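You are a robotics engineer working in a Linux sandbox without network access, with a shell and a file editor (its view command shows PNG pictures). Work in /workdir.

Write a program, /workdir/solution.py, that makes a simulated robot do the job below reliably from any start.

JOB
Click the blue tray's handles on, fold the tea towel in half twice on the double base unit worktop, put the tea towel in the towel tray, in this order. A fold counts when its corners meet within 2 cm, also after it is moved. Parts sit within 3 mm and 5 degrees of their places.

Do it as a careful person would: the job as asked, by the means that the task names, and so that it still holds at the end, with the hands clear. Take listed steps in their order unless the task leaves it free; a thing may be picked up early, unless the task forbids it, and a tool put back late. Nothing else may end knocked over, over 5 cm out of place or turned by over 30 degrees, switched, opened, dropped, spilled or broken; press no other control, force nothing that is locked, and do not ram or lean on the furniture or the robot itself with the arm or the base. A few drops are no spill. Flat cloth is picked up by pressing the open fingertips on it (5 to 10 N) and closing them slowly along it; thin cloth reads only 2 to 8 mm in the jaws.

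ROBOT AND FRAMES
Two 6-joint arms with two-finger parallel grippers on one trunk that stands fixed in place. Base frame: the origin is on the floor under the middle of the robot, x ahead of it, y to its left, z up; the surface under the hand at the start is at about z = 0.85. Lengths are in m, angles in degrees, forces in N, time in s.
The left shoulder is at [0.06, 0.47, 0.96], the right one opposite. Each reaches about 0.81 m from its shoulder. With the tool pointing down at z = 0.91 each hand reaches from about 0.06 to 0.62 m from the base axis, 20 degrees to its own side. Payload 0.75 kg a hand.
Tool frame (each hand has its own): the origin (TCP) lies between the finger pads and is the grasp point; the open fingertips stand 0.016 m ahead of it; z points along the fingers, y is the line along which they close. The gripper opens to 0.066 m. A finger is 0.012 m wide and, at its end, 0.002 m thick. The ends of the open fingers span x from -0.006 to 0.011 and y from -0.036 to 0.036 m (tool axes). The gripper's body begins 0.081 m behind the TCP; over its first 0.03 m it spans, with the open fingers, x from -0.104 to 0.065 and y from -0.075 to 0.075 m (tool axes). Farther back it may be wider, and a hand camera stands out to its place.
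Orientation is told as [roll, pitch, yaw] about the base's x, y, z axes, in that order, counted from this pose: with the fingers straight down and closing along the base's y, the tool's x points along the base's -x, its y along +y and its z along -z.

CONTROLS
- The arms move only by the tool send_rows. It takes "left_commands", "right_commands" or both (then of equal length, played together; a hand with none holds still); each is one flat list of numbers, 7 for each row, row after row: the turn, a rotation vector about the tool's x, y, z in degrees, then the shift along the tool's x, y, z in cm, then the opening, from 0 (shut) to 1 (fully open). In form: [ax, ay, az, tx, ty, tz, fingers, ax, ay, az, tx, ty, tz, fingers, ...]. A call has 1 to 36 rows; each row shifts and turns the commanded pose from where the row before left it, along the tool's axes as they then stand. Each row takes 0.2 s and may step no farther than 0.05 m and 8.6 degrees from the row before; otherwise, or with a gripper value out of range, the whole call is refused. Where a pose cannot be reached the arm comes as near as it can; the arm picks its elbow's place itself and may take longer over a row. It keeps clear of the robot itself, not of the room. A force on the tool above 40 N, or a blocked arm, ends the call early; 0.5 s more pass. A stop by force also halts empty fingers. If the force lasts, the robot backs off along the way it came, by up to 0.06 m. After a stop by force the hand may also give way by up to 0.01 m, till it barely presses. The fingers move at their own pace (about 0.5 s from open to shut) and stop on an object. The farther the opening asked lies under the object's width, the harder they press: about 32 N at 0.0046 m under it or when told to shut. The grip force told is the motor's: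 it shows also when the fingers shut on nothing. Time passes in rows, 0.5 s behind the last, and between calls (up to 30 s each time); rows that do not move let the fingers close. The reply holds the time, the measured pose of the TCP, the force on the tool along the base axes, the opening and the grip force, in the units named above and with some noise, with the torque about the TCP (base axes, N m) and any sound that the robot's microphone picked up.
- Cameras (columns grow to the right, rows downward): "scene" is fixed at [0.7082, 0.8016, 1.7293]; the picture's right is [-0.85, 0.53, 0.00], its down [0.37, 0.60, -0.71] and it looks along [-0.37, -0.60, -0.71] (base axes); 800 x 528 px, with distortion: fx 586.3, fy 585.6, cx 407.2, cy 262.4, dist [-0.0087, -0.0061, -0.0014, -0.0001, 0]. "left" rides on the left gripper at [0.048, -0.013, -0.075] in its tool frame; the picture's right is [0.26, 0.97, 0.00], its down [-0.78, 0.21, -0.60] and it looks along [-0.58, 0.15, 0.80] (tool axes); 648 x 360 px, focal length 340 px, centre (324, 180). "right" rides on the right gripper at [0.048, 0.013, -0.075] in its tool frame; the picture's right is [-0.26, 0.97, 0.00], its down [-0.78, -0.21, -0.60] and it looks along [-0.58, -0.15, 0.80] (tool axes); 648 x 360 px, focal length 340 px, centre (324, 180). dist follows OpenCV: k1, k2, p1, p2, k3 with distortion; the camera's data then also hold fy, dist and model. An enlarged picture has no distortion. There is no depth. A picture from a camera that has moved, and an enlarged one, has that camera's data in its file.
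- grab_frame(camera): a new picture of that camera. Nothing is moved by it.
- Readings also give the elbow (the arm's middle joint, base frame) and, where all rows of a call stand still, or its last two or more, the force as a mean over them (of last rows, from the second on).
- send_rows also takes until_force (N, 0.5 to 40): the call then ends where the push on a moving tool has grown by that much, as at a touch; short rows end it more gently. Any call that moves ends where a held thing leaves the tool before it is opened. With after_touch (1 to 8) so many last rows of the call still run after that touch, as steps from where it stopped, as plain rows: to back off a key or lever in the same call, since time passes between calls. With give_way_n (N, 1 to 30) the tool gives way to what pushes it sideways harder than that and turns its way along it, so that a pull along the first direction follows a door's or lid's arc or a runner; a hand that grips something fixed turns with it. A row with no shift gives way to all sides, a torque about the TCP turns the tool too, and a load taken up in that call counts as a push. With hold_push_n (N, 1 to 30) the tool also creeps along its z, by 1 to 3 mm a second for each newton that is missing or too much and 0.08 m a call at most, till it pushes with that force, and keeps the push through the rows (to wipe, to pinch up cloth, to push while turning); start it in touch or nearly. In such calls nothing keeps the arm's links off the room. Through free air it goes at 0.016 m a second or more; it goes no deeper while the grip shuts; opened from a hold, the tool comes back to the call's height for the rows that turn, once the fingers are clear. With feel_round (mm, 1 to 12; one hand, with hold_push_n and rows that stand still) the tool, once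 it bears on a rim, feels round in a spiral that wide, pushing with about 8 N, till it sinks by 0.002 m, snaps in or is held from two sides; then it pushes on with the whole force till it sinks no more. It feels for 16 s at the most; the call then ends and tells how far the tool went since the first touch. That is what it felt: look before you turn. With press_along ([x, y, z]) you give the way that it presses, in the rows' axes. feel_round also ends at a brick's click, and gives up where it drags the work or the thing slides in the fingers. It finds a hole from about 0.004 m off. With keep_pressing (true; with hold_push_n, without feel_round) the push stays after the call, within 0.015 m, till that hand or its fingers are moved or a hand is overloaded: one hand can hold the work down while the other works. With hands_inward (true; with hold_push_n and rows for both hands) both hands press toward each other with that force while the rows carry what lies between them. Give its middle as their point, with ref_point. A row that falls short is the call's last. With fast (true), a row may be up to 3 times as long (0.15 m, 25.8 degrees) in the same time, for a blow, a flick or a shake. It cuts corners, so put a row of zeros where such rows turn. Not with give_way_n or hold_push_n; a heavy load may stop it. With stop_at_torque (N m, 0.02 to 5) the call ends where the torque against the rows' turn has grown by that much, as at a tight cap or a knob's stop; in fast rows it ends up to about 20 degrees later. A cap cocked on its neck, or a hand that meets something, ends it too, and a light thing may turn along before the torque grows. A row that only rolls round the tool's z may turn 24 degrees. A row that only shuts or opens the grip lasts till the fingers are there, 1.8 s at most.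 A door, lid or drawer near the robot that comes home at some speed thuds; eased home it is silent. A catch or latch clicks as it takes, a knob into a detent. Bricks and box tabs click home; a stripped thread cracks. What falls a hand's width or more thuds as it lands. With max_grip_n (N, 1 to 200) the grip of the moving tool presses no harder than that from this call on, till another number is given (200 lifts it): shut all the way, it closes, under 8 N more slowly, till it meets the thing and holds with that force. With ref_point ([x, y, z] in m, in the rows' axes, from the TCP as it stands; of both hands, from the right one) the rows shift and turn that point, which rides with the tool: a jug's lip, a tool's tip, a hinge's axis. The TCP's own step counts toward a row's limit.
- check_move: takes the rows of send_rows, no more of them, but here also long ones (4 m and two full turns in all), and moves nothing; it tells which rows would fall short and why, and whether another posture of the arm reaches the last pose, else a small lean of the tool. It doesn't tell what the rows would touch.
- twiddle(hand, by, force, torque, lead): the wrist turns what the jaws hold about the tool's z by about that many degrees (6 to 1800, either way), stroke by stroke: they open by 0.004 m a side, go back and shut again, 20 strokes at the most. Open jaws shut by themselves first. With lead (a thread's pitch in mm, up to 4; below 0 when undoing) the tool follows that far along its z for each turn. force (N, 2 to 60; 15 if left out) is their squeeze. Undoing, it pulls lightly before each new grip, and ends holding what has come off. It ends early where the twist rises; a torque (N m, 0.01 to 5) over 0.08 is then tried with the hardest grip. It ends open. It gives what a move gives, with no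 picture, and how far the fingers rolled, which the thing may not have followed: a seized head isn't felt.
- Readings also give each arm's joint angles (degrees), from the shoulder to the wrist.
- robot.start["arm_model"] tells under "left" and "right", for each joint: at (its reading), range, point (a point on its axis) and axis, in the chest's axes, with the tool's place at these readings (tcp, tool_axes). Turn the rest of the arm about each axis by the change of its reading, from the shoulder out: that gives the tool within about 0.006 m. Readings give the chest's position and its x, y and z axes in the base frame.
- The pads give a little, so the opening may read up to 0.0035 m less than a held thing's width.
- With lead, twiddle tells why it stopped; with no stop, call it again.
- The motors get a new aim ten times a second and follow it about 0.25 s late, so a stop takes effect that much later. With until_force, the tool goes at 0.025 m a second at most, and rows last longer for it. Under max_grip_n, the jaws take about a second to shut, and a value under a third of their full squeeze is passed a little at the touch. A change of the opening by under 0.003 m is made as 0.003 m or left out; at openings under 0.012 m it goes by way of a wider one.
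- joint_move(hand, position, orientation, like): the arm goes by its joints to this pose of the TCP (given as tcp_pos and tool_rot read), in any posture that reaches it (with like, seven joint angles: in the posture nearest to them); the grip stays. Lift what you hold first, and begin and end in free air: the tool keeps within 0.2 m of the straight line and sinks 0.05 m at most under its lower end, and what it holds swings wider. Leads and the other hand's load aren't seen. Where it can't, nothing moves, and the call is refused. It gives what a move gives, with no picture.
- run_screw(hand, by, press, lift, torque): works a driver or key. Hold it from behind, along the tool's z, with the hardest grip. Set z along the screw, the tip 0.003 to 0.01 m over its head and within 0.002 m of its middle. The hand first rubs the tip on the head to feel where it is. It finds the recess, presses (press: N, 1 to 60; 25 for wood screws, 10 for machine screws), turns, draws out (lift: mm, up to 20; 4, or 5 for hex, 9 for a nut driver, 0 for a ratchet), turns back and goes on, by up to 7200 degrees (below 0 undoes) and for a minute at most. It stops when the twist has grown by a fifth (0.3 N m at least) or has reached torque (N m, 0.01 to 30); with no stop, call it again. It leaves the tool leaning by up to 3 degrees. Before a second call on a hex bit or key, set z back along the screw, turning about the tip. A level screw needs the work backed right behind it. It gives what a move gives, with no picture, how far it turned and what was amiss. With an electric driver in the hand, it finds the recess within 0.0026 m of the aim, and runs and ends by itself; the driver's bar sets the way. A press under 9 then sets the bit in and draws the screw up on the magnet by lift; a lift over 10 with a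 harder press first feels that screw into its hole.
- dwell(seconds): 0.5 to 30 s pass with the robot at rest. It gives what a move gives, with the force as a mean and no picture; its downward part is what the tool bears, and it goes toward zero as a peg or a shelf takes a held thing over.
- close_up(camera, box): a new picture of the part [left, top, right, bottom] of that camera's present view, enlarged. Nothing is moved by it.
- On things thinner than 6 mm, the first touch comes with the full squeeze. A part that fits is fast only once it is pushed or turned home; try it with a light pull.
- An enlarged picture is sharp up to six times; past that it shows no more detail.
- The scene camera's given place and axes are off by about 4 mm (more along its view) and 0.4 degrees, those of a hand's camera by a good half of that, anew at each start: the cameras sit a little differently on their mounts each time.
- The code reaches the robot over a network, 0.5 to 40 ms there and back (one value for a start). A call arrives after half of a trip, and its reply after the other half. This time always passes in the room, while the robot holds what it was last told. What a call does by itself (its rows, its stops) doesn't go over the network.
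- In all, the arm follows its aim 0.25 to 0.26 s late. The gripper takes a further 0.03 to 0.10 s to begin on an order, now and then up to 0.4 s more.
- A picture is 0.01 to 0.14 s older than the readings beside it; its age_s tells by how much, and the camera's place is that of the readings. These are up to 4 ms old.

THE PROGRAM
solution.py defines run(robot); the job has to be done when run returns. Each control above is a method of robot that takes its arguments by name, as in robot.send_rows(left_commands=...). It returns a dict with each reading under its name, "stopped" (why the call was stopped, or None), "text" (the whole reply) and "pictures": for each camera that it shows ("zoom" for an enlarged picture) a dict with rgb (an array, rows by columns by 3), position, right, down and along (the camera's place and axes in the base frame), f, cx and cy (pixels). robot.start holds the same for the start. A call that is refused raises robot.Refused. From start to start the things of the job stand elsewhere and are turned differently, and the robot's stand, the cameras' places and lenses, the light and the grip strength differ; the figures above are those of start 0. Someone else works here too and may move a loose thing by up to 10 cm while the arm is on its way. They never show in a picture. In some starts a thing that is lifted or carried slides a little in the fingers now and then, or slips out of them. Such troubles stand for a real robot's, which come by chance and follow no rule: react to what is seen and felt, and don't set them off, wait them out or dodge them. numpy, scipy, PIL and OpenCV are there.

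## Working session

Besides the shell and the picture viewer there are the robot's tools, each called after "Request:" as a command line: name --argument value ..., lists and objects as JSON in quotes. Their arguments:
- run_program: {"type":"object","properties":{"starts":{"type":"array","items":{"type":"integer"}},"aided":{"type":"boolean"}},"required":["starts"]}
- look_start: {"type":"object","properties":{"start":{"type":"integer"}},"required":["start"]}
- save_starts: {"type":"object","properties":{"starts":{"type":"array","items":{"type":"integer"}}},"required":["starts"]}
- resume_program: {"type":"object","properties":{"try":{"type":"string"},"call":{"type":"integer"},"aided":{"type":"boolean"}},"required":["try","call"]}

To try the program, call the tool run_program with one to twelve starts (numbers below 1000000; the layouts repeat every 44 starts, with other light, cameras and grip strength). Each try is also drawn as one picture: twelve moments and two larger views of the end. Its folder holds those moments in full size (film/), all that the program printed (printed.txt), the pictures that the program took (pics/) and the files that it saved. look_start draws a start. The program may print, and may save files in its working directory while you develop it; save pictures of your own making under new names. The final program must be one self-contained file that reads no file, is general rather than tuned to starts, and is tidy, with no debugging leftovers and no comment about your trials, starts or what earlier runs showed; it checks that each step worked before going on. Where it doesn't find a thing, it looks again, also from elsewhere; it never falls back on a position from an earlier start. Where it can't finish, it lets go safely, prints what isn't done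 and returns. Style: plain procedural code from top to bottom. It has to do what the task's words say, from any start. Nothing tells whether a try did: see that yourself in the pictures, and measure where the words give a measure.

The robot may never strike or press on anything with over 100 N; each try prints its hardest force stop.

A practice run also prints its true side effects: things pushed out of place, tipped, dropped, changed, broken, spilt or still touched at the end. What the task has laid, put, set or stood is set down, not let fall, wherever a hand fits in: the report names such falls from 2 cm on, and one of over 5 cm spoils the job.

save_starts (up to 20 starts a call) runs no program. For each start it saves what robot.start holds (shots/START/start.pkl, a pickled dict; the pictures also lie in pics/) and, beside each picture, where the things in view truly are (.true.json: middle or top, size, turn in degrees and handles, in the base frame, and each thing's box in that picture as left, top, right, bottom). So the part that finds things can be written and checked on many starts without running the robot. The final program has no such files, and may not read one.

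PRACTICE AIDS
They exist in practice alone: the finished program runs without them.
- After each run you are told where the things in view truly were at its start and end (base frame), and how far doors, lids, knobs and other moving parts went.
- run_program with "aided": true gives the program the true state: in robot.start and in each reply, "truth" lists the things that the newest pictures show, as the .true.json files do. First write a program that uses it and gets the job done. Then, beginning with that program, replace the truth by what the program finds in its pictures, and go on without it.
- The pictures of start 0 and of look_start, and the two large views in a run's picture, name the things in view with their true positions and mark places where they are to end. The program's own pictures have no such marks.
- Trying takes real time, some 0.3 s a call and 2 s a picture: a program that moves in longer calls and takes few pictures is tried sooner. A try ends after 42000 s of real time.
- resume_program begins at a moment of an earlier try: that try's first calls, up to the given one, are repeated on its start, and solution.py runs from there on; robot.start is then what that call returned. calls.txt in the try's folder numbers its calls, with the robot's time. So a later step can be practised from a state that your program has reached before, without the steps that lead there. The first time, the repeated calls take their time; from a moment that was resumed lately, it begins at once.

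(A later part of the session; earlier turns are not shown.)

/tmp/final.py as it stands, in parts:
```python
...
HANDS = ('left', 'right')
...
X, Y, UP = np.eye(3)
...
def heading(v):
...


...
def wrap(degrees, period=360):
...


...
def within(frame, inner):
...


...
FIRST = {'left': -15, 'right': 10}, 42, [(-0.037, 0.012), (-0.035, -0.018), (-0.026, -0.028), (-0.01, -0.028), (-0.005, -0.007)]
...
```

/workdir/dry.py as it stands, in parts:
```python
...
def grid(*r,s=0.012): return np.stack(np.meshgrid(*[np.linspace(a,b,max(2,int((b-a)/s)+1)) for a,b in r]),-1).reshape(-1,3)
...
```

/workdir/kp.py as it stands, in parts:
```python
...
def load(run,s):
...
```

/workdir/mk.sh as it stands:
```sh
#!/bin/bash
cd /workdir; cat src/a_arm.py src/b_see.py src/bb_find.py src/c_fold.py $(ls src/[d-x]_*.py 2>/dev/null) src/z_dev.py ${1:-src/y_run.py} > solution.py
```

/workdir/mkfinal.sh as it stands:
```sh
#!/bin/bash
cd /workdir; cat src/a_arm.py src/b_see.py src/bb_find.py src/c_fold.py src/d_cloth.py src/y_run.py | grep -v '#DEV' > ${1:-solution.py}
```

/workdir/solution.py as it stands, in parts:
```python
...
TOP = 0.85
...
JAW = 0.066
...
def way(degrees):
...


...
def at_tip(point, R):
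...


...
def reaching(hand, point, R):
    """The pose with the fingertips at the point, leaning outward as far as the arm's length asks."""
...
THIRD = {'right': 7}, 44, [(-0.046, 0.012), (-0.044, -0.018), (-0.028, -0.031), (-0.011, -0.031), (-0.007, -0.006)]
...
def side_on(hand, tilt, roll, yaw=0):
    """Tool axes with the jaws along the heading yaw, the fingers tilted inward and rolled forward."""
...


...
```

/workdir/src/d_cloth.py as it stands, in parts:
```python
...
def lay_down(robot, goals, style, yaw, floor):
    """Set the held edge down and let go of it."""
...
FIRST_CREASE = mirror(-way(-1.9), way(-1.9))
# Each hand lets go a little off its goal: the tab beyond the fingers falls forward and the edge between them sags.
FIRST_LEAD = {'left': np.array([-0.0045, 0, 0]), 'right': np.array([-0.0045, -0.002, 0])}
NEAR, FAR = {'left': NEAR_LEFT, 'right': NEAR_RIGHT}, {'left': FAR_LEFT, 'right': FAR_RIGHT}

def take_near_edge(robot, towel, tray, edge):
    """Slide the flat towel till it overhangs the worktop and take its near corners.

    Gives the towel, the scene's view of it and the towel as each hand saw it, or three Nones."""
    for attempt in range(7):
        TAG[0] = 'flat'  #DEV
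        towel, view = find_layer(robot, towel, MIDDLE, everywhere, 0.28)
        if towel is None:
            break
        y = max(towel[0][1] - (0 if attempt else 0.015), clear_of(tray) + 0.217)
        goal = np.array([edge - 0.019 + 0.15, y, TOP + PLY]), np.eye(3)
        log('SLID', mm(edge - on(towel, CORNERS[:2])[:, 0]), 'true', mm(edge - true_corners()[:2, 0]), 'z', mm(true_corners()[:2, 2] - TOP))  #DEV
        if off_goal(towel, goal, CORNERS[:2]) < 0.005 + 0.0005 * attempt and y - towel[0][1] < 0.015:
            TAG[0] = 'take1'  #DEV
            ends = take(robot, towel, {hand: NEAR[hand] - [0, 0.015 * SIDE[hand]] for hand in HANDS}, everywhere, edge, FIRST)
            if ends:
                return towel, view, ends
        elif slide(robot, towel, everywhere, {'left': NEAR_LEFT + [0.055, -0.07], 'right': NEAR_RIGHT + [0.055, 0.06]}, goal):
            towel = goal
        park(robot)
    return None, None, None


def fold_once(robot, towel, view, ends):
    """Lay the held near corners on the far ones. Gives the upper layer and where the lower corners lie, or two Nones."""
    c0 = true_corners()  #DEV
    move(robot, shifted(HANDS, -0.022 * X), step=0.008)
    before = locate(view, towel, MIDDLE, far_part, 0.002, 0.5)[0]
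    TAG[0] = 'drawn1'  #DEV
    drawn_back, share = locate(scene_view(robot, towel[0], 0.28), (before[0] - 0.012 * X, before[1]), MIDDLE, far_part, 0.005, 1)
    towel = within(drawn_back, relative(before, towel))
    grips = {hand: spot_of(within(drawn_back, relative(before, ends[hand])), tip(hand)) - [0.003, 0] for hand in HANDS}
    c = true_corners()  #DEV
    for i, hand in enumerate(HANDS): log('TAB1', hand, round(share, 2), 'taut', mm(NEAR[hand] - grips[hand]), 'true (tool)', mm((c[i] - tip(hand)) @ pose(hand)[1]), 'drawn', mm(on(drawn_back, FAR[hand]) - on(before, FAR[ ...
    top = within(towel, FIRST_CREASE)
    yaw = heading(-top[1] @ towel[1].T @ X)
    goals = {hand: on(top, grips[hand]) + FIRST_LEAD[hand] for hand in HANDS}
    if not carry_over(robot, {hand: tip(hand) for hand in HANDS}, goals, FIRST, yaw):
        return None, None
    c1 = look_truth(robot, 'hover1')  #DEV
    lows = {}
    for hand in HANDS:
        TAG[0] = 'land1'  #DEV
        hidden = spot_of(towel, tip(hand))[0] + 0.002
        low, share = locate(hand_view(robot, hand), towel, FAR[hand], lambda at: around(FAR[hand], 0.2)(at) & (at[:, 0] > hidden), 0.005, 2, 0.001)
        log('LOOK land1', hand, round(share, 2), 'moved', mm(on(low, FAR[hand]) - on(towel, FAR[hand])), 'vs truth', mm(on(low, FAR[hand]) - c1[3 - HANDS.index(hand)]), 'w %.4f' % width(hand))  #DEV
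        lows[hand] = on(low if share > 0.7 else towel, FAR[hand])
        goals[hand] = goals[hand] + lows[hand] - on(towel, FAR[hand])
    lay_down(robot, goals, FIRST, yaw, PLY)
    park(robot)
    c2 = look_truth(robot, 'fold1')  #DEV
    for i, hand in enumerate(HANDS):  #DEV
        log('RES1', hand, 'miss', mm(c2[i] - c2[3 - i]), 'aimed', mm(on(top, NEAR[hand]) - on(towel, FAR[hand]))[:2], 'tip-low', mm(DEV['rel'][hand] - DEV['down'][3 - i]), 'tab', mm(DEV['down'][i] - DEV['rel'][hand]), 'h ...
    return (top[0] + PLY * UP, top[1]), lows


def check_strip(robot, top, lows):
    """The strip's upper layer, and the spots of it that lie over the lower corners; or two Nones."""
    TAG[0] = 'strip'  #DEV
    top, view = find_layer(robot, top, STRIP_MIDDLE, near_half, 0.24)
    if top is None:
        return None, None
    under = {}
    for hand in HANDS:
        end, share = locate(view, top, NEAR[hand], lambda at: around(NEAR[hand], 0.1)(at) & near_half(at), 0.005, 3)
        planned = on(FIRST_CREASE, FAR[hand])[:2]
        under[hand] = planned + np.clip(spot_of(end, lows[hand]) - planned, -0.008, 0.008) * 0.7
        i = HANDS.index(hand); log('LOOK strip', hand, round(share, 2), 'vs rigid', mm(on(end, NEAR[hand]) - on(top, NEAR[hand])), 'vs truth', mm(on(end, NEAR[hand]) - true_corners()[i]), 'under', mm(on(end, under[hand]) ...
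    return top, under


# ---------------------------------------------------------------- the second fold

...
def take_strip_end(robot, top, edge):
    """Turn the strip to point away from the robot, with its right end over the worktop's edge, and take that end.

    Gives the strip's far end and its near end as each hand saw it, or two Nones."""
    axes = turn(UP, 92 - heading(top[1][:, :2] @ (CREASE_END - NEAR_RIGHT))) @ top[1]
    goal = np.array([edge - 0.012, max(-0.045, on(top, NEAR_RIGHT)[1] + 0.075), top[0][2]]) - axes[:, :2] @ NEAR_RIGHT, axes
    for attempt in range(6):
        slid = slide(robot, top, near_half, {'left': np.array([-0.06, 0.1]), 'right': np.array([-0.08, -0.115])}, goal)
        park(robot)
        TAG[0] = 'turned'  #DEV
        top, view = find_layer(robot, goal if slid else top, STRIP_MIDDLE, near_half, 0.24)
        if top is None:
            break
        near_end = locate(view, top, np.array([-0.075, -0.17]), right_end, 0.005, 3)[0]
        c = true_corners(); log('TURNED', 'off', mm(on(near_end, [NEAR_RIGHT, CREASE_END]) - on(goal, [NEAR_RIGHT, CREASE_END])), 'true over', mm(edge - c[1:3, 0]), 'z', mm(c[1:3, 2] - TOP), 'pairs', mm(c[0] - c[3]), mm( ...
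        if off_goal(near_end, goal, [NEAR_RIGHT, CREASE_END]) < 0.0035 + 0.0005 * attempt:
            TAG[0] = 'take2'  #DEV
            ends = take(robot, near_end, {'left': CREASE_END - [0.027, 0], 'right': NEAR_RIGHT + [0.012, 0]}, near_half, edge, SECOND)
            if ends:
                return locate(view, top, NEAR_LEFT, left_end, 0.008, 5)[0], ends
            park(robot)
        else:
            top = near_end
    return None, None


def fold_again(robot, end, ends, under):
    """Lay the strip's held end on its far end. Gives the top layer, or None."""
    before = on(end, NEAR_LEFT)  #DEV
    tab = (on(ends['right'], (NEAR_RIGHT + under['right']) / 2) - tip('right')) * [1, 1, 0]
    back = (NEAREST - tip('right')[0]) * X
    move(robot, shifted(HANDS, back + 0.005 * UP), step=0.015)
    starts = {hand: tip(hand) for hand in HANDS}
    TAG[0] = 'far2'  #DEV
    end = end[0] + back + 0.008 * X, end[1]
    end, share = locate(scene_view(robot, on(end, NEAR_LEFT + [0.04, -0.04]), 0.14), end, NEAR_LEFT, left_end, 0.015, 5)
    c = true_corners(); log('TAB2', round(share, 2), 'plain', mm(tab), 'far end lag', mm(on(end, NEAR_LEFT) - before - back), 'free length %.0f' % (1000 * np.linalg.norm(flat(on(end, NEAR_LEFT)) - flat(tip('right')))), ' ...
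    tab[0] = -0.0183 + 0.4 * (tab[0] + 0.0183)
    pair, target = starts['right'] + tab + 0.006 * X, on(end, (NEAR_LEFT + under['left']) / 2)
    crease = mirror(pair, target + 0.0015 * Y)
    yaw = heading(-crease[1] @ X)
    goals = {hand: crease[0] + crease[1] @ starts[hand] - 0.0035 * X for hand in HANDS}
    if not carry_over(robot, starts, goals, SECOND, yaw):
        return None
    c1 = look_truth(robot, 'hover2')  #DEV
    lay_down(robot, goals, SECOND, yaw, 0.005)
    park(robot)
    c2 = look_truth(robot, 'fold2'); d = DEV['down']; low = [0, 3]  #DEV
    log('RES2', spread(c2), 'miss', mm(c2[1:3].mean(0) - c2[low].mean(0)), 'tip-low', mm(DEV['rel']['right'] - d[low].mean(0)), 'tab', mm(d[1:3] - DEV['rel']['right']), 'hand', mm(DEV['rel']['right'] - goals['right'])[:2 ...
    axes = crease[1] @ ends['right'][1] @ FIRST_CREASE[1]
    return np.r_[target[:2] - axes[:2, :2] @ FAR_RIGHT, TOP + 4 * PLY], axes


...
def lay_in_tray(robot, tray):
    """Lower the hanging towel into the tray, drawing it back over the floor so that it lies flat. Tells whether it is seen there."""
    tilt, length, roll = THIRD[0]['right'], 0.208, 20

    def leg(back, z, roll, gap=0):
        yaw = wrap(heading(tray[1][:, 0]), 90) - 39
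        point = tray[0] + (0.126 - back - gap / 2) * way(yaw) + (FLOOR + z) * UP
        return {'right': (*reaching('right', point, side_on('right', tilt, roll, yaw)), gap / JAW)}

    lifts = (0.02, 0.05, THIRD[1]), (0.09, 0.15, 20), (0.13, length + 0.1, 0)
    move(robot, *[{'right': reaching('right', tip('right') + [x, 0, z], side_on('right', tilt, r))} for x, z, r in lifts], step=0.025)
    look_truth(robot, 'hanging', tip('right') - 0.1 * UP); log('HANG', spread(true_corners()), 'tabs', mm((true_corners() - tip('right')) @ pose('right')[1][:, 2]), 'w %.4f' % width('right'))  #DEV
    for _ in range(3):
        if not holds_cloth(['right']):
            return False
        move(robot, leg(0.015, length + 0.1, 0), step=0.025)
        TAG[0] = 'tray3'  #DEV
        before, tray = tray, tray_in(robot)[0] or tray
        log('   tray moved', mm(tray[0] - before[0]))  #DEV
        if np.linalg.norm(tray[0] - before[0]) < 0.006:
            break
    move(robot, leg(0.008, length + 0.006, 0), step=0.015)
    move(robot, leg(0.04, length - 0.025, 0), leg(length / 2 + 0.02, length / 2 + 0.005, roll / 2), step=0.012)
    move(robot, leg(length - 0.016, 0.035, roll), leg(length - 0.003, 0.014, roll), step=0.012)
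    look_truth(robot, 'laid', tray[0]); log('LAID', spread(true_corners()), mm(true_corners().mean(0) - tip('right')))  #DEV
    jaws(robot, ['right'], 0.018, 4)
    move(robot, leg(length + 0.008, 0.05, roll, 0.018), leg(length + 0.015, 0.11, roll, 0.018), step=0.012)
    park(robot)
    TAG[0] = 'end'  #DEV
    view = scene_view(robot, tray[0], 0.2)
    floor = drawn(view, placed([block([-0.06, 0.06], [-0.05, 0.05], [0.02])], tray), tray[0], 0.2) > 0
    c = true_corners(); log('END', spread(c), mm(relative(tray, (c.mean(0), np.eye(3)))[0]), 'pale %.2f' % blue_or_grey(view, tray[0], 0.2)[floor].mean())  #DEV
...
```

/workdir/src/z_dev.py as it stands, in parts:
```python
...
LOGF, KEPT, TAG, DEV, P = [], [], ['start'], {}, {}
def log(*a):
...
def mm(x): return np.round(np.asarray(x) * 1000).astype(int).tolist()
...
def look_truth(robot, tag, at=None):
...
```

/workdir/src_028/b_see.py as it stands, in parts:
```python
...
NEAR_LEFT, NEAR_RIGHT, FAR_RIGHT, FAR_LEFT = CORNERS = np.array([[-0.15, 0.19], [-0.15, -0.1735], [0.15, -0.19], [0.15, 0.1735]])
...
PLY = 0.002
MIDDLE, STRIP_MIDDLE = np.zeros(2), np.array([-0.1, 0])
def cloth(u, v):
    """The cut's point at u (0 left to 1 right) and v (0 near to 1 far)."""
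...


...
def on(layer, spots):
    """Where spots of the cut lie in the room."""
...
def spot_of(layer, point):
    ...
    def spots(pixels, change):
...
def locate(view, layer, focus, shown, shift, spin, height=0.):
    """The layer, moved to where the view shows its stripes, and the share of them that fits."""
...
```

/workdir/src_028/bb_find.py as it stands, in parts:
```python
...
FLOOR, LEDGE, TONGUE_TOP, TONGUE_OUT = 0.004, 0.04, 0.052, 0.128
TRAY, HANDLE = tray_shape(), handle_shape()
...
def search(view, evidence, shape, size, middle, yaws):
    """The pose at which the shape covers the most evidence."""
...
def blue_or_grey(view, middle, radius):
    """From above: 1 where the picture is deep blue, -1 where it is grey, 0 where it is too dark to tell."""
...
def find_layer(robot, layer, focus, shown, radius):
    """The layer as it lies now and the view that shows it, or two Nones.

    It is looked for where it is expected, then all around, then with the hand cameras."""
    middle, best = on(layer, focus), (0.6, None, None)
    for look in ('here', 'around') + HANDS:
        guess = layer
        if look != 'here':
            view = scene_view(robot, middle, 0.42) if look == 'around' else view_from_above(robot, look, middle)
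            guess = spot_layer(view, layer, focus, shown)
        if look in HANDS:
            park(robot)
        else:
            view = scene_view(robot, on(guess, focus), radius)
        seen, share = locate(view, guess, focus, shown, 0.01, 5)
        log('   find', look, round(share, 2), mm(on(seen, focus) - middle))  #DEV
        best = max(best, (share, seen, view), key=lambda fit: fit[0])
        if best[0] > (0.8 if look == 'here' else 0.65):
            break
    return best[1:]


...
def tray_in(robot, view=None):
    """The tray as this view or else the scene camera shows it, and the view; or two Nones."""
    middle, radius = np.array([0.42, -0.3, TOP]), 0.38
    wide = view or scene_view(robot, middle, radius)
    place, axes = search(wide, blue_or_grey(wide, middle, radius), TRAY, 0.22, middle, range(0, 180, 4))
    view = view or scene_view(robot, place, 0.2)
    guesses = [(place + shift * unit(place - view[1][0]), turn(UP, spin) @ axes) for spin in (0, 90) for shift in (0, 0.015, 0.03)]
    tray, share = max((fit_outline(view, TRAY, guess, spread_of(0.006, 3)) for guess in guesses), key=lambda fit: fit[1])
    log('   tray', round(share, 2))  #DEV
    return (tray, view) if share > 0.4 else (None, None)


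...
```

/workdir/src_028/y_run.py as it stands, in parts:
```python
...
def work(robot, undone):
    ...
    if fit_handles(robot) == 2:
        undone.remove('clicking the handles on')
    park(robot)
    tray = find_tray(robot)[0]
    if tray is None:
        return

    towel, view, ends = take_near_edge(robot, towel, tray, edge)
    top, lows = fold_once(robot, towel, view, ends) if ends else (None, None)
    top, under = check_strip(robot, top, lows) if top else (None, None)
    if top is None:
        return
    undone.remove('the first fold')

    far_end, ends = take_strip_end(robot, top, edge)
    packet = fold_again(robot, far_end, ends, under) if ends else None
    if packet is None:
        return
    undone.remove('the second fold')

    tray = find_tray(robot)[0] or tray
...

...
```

```bash
cd /workdir; python - <<'E'
p='src/d_cloth.py'; s=open(p).read()
s=s.replace("""# Each hand lets go a little off its goal: the tab beyond the fingers falls forward and the edge between them sags.
FIRST_LEAD = {'left': np.array([-0.0045, 0, 0]), 'right': np.array([-0.0045, -0.002, 0])}
""","""# Each hand lets go a little off its goal: the tab beyond the fingers falls forward, and the lower layer gives a little.
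FIRST_LEAD = {'left': np.array([-0.0062, -0.0005, 0]), 'right': np.array([-0.0031, -0.0022, 0])}
""")
a=s.index("    c1 = look_truth(robot, 'hover1')"); b=s.index("    lay_down(robot, goals, FIRST")
s=s[:a]+"    c1 = look_truth(robot, 'hover1')  #DEV\n"+s[b:]
s=s.replace("Gives the upper layer and where the lower corners lie, or two Nones.","Gives the upper layer, or None.")
s=s.replace("""goals, FIRST, yaw):
        return None, None""","""goals, FIRST, yaw):
        return None""")
s=s.replace("    return (top[0] + PLY * UP, top[1]), lows\n","    return top[0] + PLY * UP, top[1]\n")
a=s.index("def check_strip"); b=s.index("# ---------------------------------------------------------------- the second fold")
s=s[:a]+'''def lower_layer(view, top):
    """The strip's lower layer, as the view shows it where it sticks out beside the upper one; or None."""
    hem = cloth(np.linspace(1, 0, 40), 0)

    def exposed(spots):
        above = spot_of(top, on(low, spots))
        return (above[:, 0] < np.interp(above[:, 1], hem[:, 1], hem[:, 0]) - 0.003) & (spots[:, 0] > 0.09)

    low = within((top[0] - PLY * UP, top[1]), FIRST_CREASE)
    for shift in (0.004, 0.002):
        low, share = locate(view, low, np.array([0.13, 0]), exposed, shift, 200 * shift)
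    return low if share > 0.7 else None


def check_strip(robot, top):
    """The strip's upper layer, or None, and whether its corners lie on the lower ones."""
    TAG[0] = 'strip'  #DEV
    top, view = find_layer(robot, top, STRIP_MIDDLE, near_half, 0.24)
    low = top and lower_layer(view, top)
    if low: log('STRIP', [mm(on(top, NEAR[hand]) - on(low, FAR[hand]))[:2] for hand in HANDS])  #DEV
    return top, bool(low) and all(np.linalg.norm(on(top, NEAR[hand]) - on(low, FAR[hand])) < MEET for hand in HANDS)


'''+s[b:]
s=s.replace("""NEAR, FAR = {'left': NEAR_LEFT""","""MEET = 0.02
NEAR, FAR = {'left': NEAR_LEFT""")
s=s.replace("""    Gives the strip's far end and its near end as each hand saw it, or two Nones.\"\"\"""","""    Gives the strip's far end, its near end as each hand saw it and the spots that lie over the lower corners; or three Nones.\"\"\"""")
s=s.replace("""            if ends:
                return locate(view, top, NEAR_LEFT, left_end, 0.008, 5)[0], ends
""","""            if ends:
                far_end = locate(view, top, NEAR_LEFT, left_end, 0.008, 5)[0]
                low = lower_layer(view, top) or within(top, FIRST_CREASE)
                return far_end, ends, {'left': spot_of(far_end, on(low, FAR_LEFT)), 'right': spot_of(near_end, on(low, FAR_RIGHT))}
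""")
s=s.replace("""            top = near_end
    return None, None
""","""            top = near_end
    return None, None, None
""")
s=s.replace("target + 0.0015 * Y)","target + 0.002 * Y)").replace("starts[hand] - 0.0035 * X for","starts[hand] + 0.0005 * X for")
s=s.replace("yaw = wrap(heading(tray[1][:, 0]), 90) - 39","yaw = wrap(heading(tray[1][:, 0]) - 39 - CEN, 180) + CEN")
open(p,'w').write(s)
p='src/y_run.py'; s=open(p).read()
s=s.replace("""    top, lows = fold_once(robot, towel, view, ends) if ends else (None, None)
    top, under = check_strip(robot, top, lows) if top else (None, None)
    if top is None:
        return
    undone.remove('the first fold')

    far_end, ends = take_strip_end(robot, top, edge)
""","""    top = fold_once(robot, towel, view, ends) if ends else None
    top, met = check_strip(robot, top) if top else (None, False)
    if top is None:
        return
    if met:
        undone.remove('the first fold')

    far_end, ends, under = take_strip_end(robot, top, edge)
""")
open(p,'w').write(s)
p='src/b_see.py'; s=open(p).read()
p='src/bb_find.py'; s=open(p).read()
s=s.replace("""        best = max(best, (share, seen, view), key=lambda fit: fit[0])
        if best[0] > (0.8 if look == 'here' else 0.65):
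            break
""","""        if np.linalg.norm(on(seen, focus) - on(guess, focus)) < 0.02:
            best = max(best, (share, seen, view), key=lambda fit: fit[0])
        if best[0] > (0.72 if look == 'here' else 0.65):
            break
""")
open(p,'w').write(s)
p='src/z_dev.py'; s=open(p).read()
s+="CEN = float(os.environ.get('CEN', 6))\n"
open(p,'w').write(s)
E
./mk.sh; for c in 6 -84; do echo CEN $c; CEN=$c LIM=0.02 python dry.py 0 7 14 16 23 25 32 35 39 41 43 2>&1 | grep -v '^--' | tr ';' '\n' | grep lay_in | cut -c1-80 | tr '\n' ';'; echo; done
```

```text
CEN 6
 hands 15 #98 lay_in_tray; tray right -3 #102 lay_in_tray; UNREACHABLE right -1000 #105 lay_in_tray/park; tray right -3 #106 lay_in_tray; UNREACHABLE right -1000 #109 lay_in_tray/park; hands 9 #98 lay_in_tray; tray right -3 #102 lay_in_tray; UNREACHABLE right -1000 #105 lay_in_tray/park; hands 15 #98 lay_in_tray; tray right -3 #102 lay_in_tray; UNREACHABLE right -1000 #105 lay_in_tray/park; hands 15 #98 lay_in_tray; tray right -3 #102 lay_in_tray; hands 15 #98 lay_in_tray; tray right -3 #102 lay_in_tray; tray right -3 #106 lay_in_tray; UNREACHABLE right -1000 #109 lay_in_tray/park; hands 15 #98 lay_in_tray; tray right -3 #102 lay_in_tray; hands 15 #98 lay_in_tray; tray right -3 #102 lay_in_tray; tray right -3 #106 lay_in_tray; UNREACHABLE right -1000 #109 lay_in_tray/park; tray right -3 #106 lay_in_tray; UNREACHABLE right -1000 #109 lay_in_tray/park;
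CEN -84
 hands 15 #98 lay_in_tray; tray right -3 #102 lay_in_tray; tray right -3 #106 lay_in_tray; hands 9 #98 lay_in_tray; tray right -5 #102 lay_in_tray; hands 15 #98 lay_in_tray; tray right -3 #102 lay_in_tray; hands 15 #98 lay_in_tray; tray right -3 #102 lay_in_tray; hands 15 #98 lay_in_tray; tray right -3 #102 lay_in_tray; tray right -3 #106 lay_in_tray; hands 15 #98 lay_in_tray; tray right -3 #102 lay_in_tray; hands 15 #98 lay_in_tray; tray right -3 #102 lay_in_tray; tray right -3 #106 lay_in_tray; tray right -3 #106 lay_in_tray;
```

```bash
cd /workdir; python - <<'E'
import numpy as np, solution as S, dry
from solution import *
parts={'rail':dry.grid((-.025,.025),(-.075,.075),(-.115,-.081),s=.004),'cam':dry.grid((.02,.065),(-.03,.03),(-.11,-.065),s=.004),'motor':dry.grid((-.112,-.03),(-.04,.04),(-.135,-.08),s=.004)}
for tilt in (7,0,-7,14):
  for roll in (20,10):
    for off in (0.126,0.136):
      yaw=-39;out=[]
      for back,z,gap in ((0.205,0.014,0),(0.205,0.014,0.018)):
        p,R=at_tip((off-back)*way(yaw)+(0.004+z)*UP,side_on('right',tilt,roll,yaw))
      for n,b in parts.items():
        l=b@R.T+p
        d=np.minimum(np.max([np.abs(l[:,0])-.118,np.abs(l[:,1])-.105,l[:,2]-.04],0),np.max([np.abs(np.abs(l[:,0])-.128)-.005,np.abs(l[:,1])-.0256,l[:,2]-.087],0))
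        out.append('%s %.0f'%(n,d.min()*1000))
      print(tilt,roll,off,out)
E
grep -h "END" runs/028_start*/log.txt runs/030_start*/log.txt | sed -E 's/.*\]\] //' | tr '\n' ';'
```

```text
7 20 0.126 ['rail 19', 'cam -3', 'motor 55']
7 20 0.136 ['rail 19', 'cam -5', 'motor 55']
7 10 0.126 ['rail 20', 'cam -1', 'motor 55']
7 10 0.136 ['rail 19', 'cam -2', 'motor 55']
0 20 0.126 ['rail 27', 'cam 2', 'motor 54']
0 20 0.136 ['rail 26', 'cam 0', 'motor 54']
0 10 0.126 ['rail 27', 'cam 5', 'motor 65']
0 10 0.136 ['rail 26', 'cam 5', 'motor 65']
-7 20 0.126 ['rail 35', 'cam 10', 'motor 46']
-7 20 0.136 ['rail 35', 'cam 8', 'motor 45']
-7 10 0.126 ['rail 35', 'cam 12', 'motor 54']
-7 10 0.136 ['rail 35', 'cam 11', 'motor 53']
14 20 0.126 ['rail 13', 'cam -5', 'motor 47']
14 20 0.136 ['rail 11', 'cam -5', 'motor 45']
14 10 0.126 ['rail 14', 'cam -5', 'motor 46']
14 10 0.136 ['rail 13', 'cam -5', 'motor 45']
[67, 92, 11] pale -0.88;[66, 93, 11] pale -0.88;[66, 95, 9] pale -0.82;[62, 88, 9] pale -0.72;[61, 91, 8] pale -0.76;[59, 92, 8] pale -0.88;[81, -64, 7] pale -0.73;[63, 93, 9] pale -0.83;[60, 90, 9] pale -0.78;[62, 91, 9] pale -0.86;[65, 92, 9] pale -0.75;[66, 91, 9] pale -0.81;[96, -70, 19] pale -0.86;[-89, 64, 9] pale -0.72;[63, 94, 9] pale -0.82;[64, 93, 9] pale -0.82;[69, 95, 8] pale -0.83;
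```

```bash
cd /workdir; python - <<'E'
p='src/d_cloth.py'; s=open(p).read()
a=s.index("    tilt, length, roll = THIRD"); b=s.index("    lifts = (0.02")
s=s[:a]+'''    tilt, length, roll = THIRD[0]['right'], 0.208, 20

    def leg(back, z, roll, gap=0):
        yaw = wrap(heading(tray[1][:, 0]) + 45, 180) - 84
        point = tray[0] + (0.126 - back - gap / 2) * way(yaw) + 0.005 * way(yaw + 90) + (FLOOR + z) * UP
        return {'right': (*reaching('right', point, side_on('right', 2, roll, yaw)), gap / JAW)}

'''+s[b:]
s=s.replace("leg(length - 0.003, 0.014, roll)","leg(length - 0.003, 0.016, roll)")
open(p,'w').write(s)
p='src/bb_find.py'; s=open(p).read()
s=s.replace("search(wide, blue_or_grey(wide, middle, radius), TRAY","search(wide, np.maximum(blue_or_grey(wide, middle, radius), -0.3), TRAY")
open(p,'w').write(s)
p='src/z_dev.py'; s=open(p).read()
s=s.replace("CEN = float(os.environ.get('CEN', 6))\n","")
open(p,'w').write(s)
E
./mk.sh; LIM=0.025 python dry.py $(seq 0 43) 2>&1 | grep -v '^--' | tr ';' '\n' | grep -E 'lay_in|UNREACH|Error|Trace' | grep -v hands | cut -c1-80 | sed -E 's/#[0-9]+//' | sort | uniq -c
cat > t_tray.py <<'E'
import pickle,numpy as np,cv2,solution as S,glob,sys
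from solution import *
S.log=lambda *a:None;S.dev_outline=lambda *a:None;S.dev_draw=lambda *a:None
from multiprocessing import Pool
from t_under import view
def one(d):
    m,K=pickle.load(open(d+'/kept.pkl','rb'));out=[]
    tt=[t for k in K for t in k['truth'] or [] if t['name']=='towel tray'][-1]
    for tag in ('tray','tray3'):
        i=[i for i,k in enumerate(K) if k['tag']==tag][0]; v=view(d,K,i); middle=np.array([0.42,-0.3,TOP])
        for lo in (-1,-0.3):
            p,a=search(v,np.maximum(blue_or_grey(v,middle,0.38),lo),TRAY,0.22,middle,range(0,180,4)); out.append(int(1000*np.linalg.norm(p[:2]-tt['centre'][:2])))
    return d,out
if __name__=='__main__':
    for l in Pool(8).map(one,sorted(sum([glob.glob('runs/%s_*'%a) for a in sys.argv[2:]],[]))): print(l[1],end=' ')
E
python t_tray.py 0 028 030; grep -h -A1 -B1 "tray moved" runs/028*/log.txt | grep "tray 0" | awk '{print $3}' | tr '\n' ' '
```

```text
      2  tray right 1  lay_in_tray
     42  tray right 2  lay_in_tray
[14, 14, 21, 21] [13, 14, 17, 17] [9, 9, 9, 9] [7, 7, 44, 11] [14, 14, 465, 32] [16, 14, 9, 7] [13, 13, 17, 17] [18, 19, 27, 27] [3, 3, 11, 9] [9, 11, 17, 15] [10, 13, 11, 11] [5, 5, 15, 13] [22, 22, 531, 24] [16, 16, 18, 18] [5, 5, 7, 7] [6, 6, 390, 134] [4, 4, 509, 2] 0.83 0.8 0.73 0.1 0.0 0.74 0.54 0.73 0.54 0.88 0.43 0.52 
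```

```bash
cd /workdir && ls && cat mk.sh mkfinal.sh lg.sh && wc -l src/*.py solution.py
```

```text
cal1.py
cal2.py
cal3.pkl
cal3.py
cal4.py
cal5.py
clr.py
dev.py
dry.py
dry2.py
exp.py
exp016.py
exp2.py
exph.py
f-01_start.jpg
fing.py
fr.py
fr2.py
fr3.py
head.py
ik.py
kp.py
lay.py
lg.sh
lib0.py
lib1.py
lib2.py
mk.sh
mkfinal.sh
mkres.sh
mont.py
ov1.py
pics
pj.py
pp.txt
rect.py
res2.py
res3.py
runs
see2.py
shots
sing.py
solution.py
sp.py
src
src_021
src_022
src_024
src_025
src_028
start0
stiff.py
summ.py
t_cal.py
t_e2.py
t_e3.py
t_edge.py
t_find.py
t_find2.py
t_h.py
t_h2.py
t_l2.py
t_land.py
t_park.py
t_rep.py
t_tab.py
t_tray.py
t_under.py
tab.py
tmpl.py
tmpl2.py
tmpl3.py
v
vis.py
#!/bin/bash
cd /workdir; cat src/a_arm.py src/b_see.py src/bb_find.py src/c_fold.py $(ls src/[d-x]_*.py 2>/dev/null) src/z_dev.py ${1:-src/y_run.py} > solution.py
#!/bin/bash
cd /workdir; cat src/a_arm.py src/b_see.py src/bb_find.py src/c_fold.py src/d_cloth.py src/y_run.py | grep -v '#DEV' > ${1:-solution.py}
#!/bin/bash
# lg.sh run pattern starts...
r=$1; p=$2; shift; shift
for s in "$@"; do echo "== $s $(head -1 runs/${r}_start$s/log.txt | cut -c1-60)"; grep -E "$p" runs/${r}_start$s/log.txt | sed -E "s/TOWEL \[\[.*\]\] L/L/; s/tip \[[^]]*\] lag \[[^]]*\] //; s/\{'centre.*top_z': //; s/'lies_open': //" | cut -c1-${W:-130}; done
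   266 src/a_arm.py
   227 src/b_see.py
   251 src/bb_find.py
   249 src/c_fold.py
   357 src/d_cloth.py
    48 src/y_run.py
    56 src/z_dev.py
  1454 solution.py
  2908 total
```

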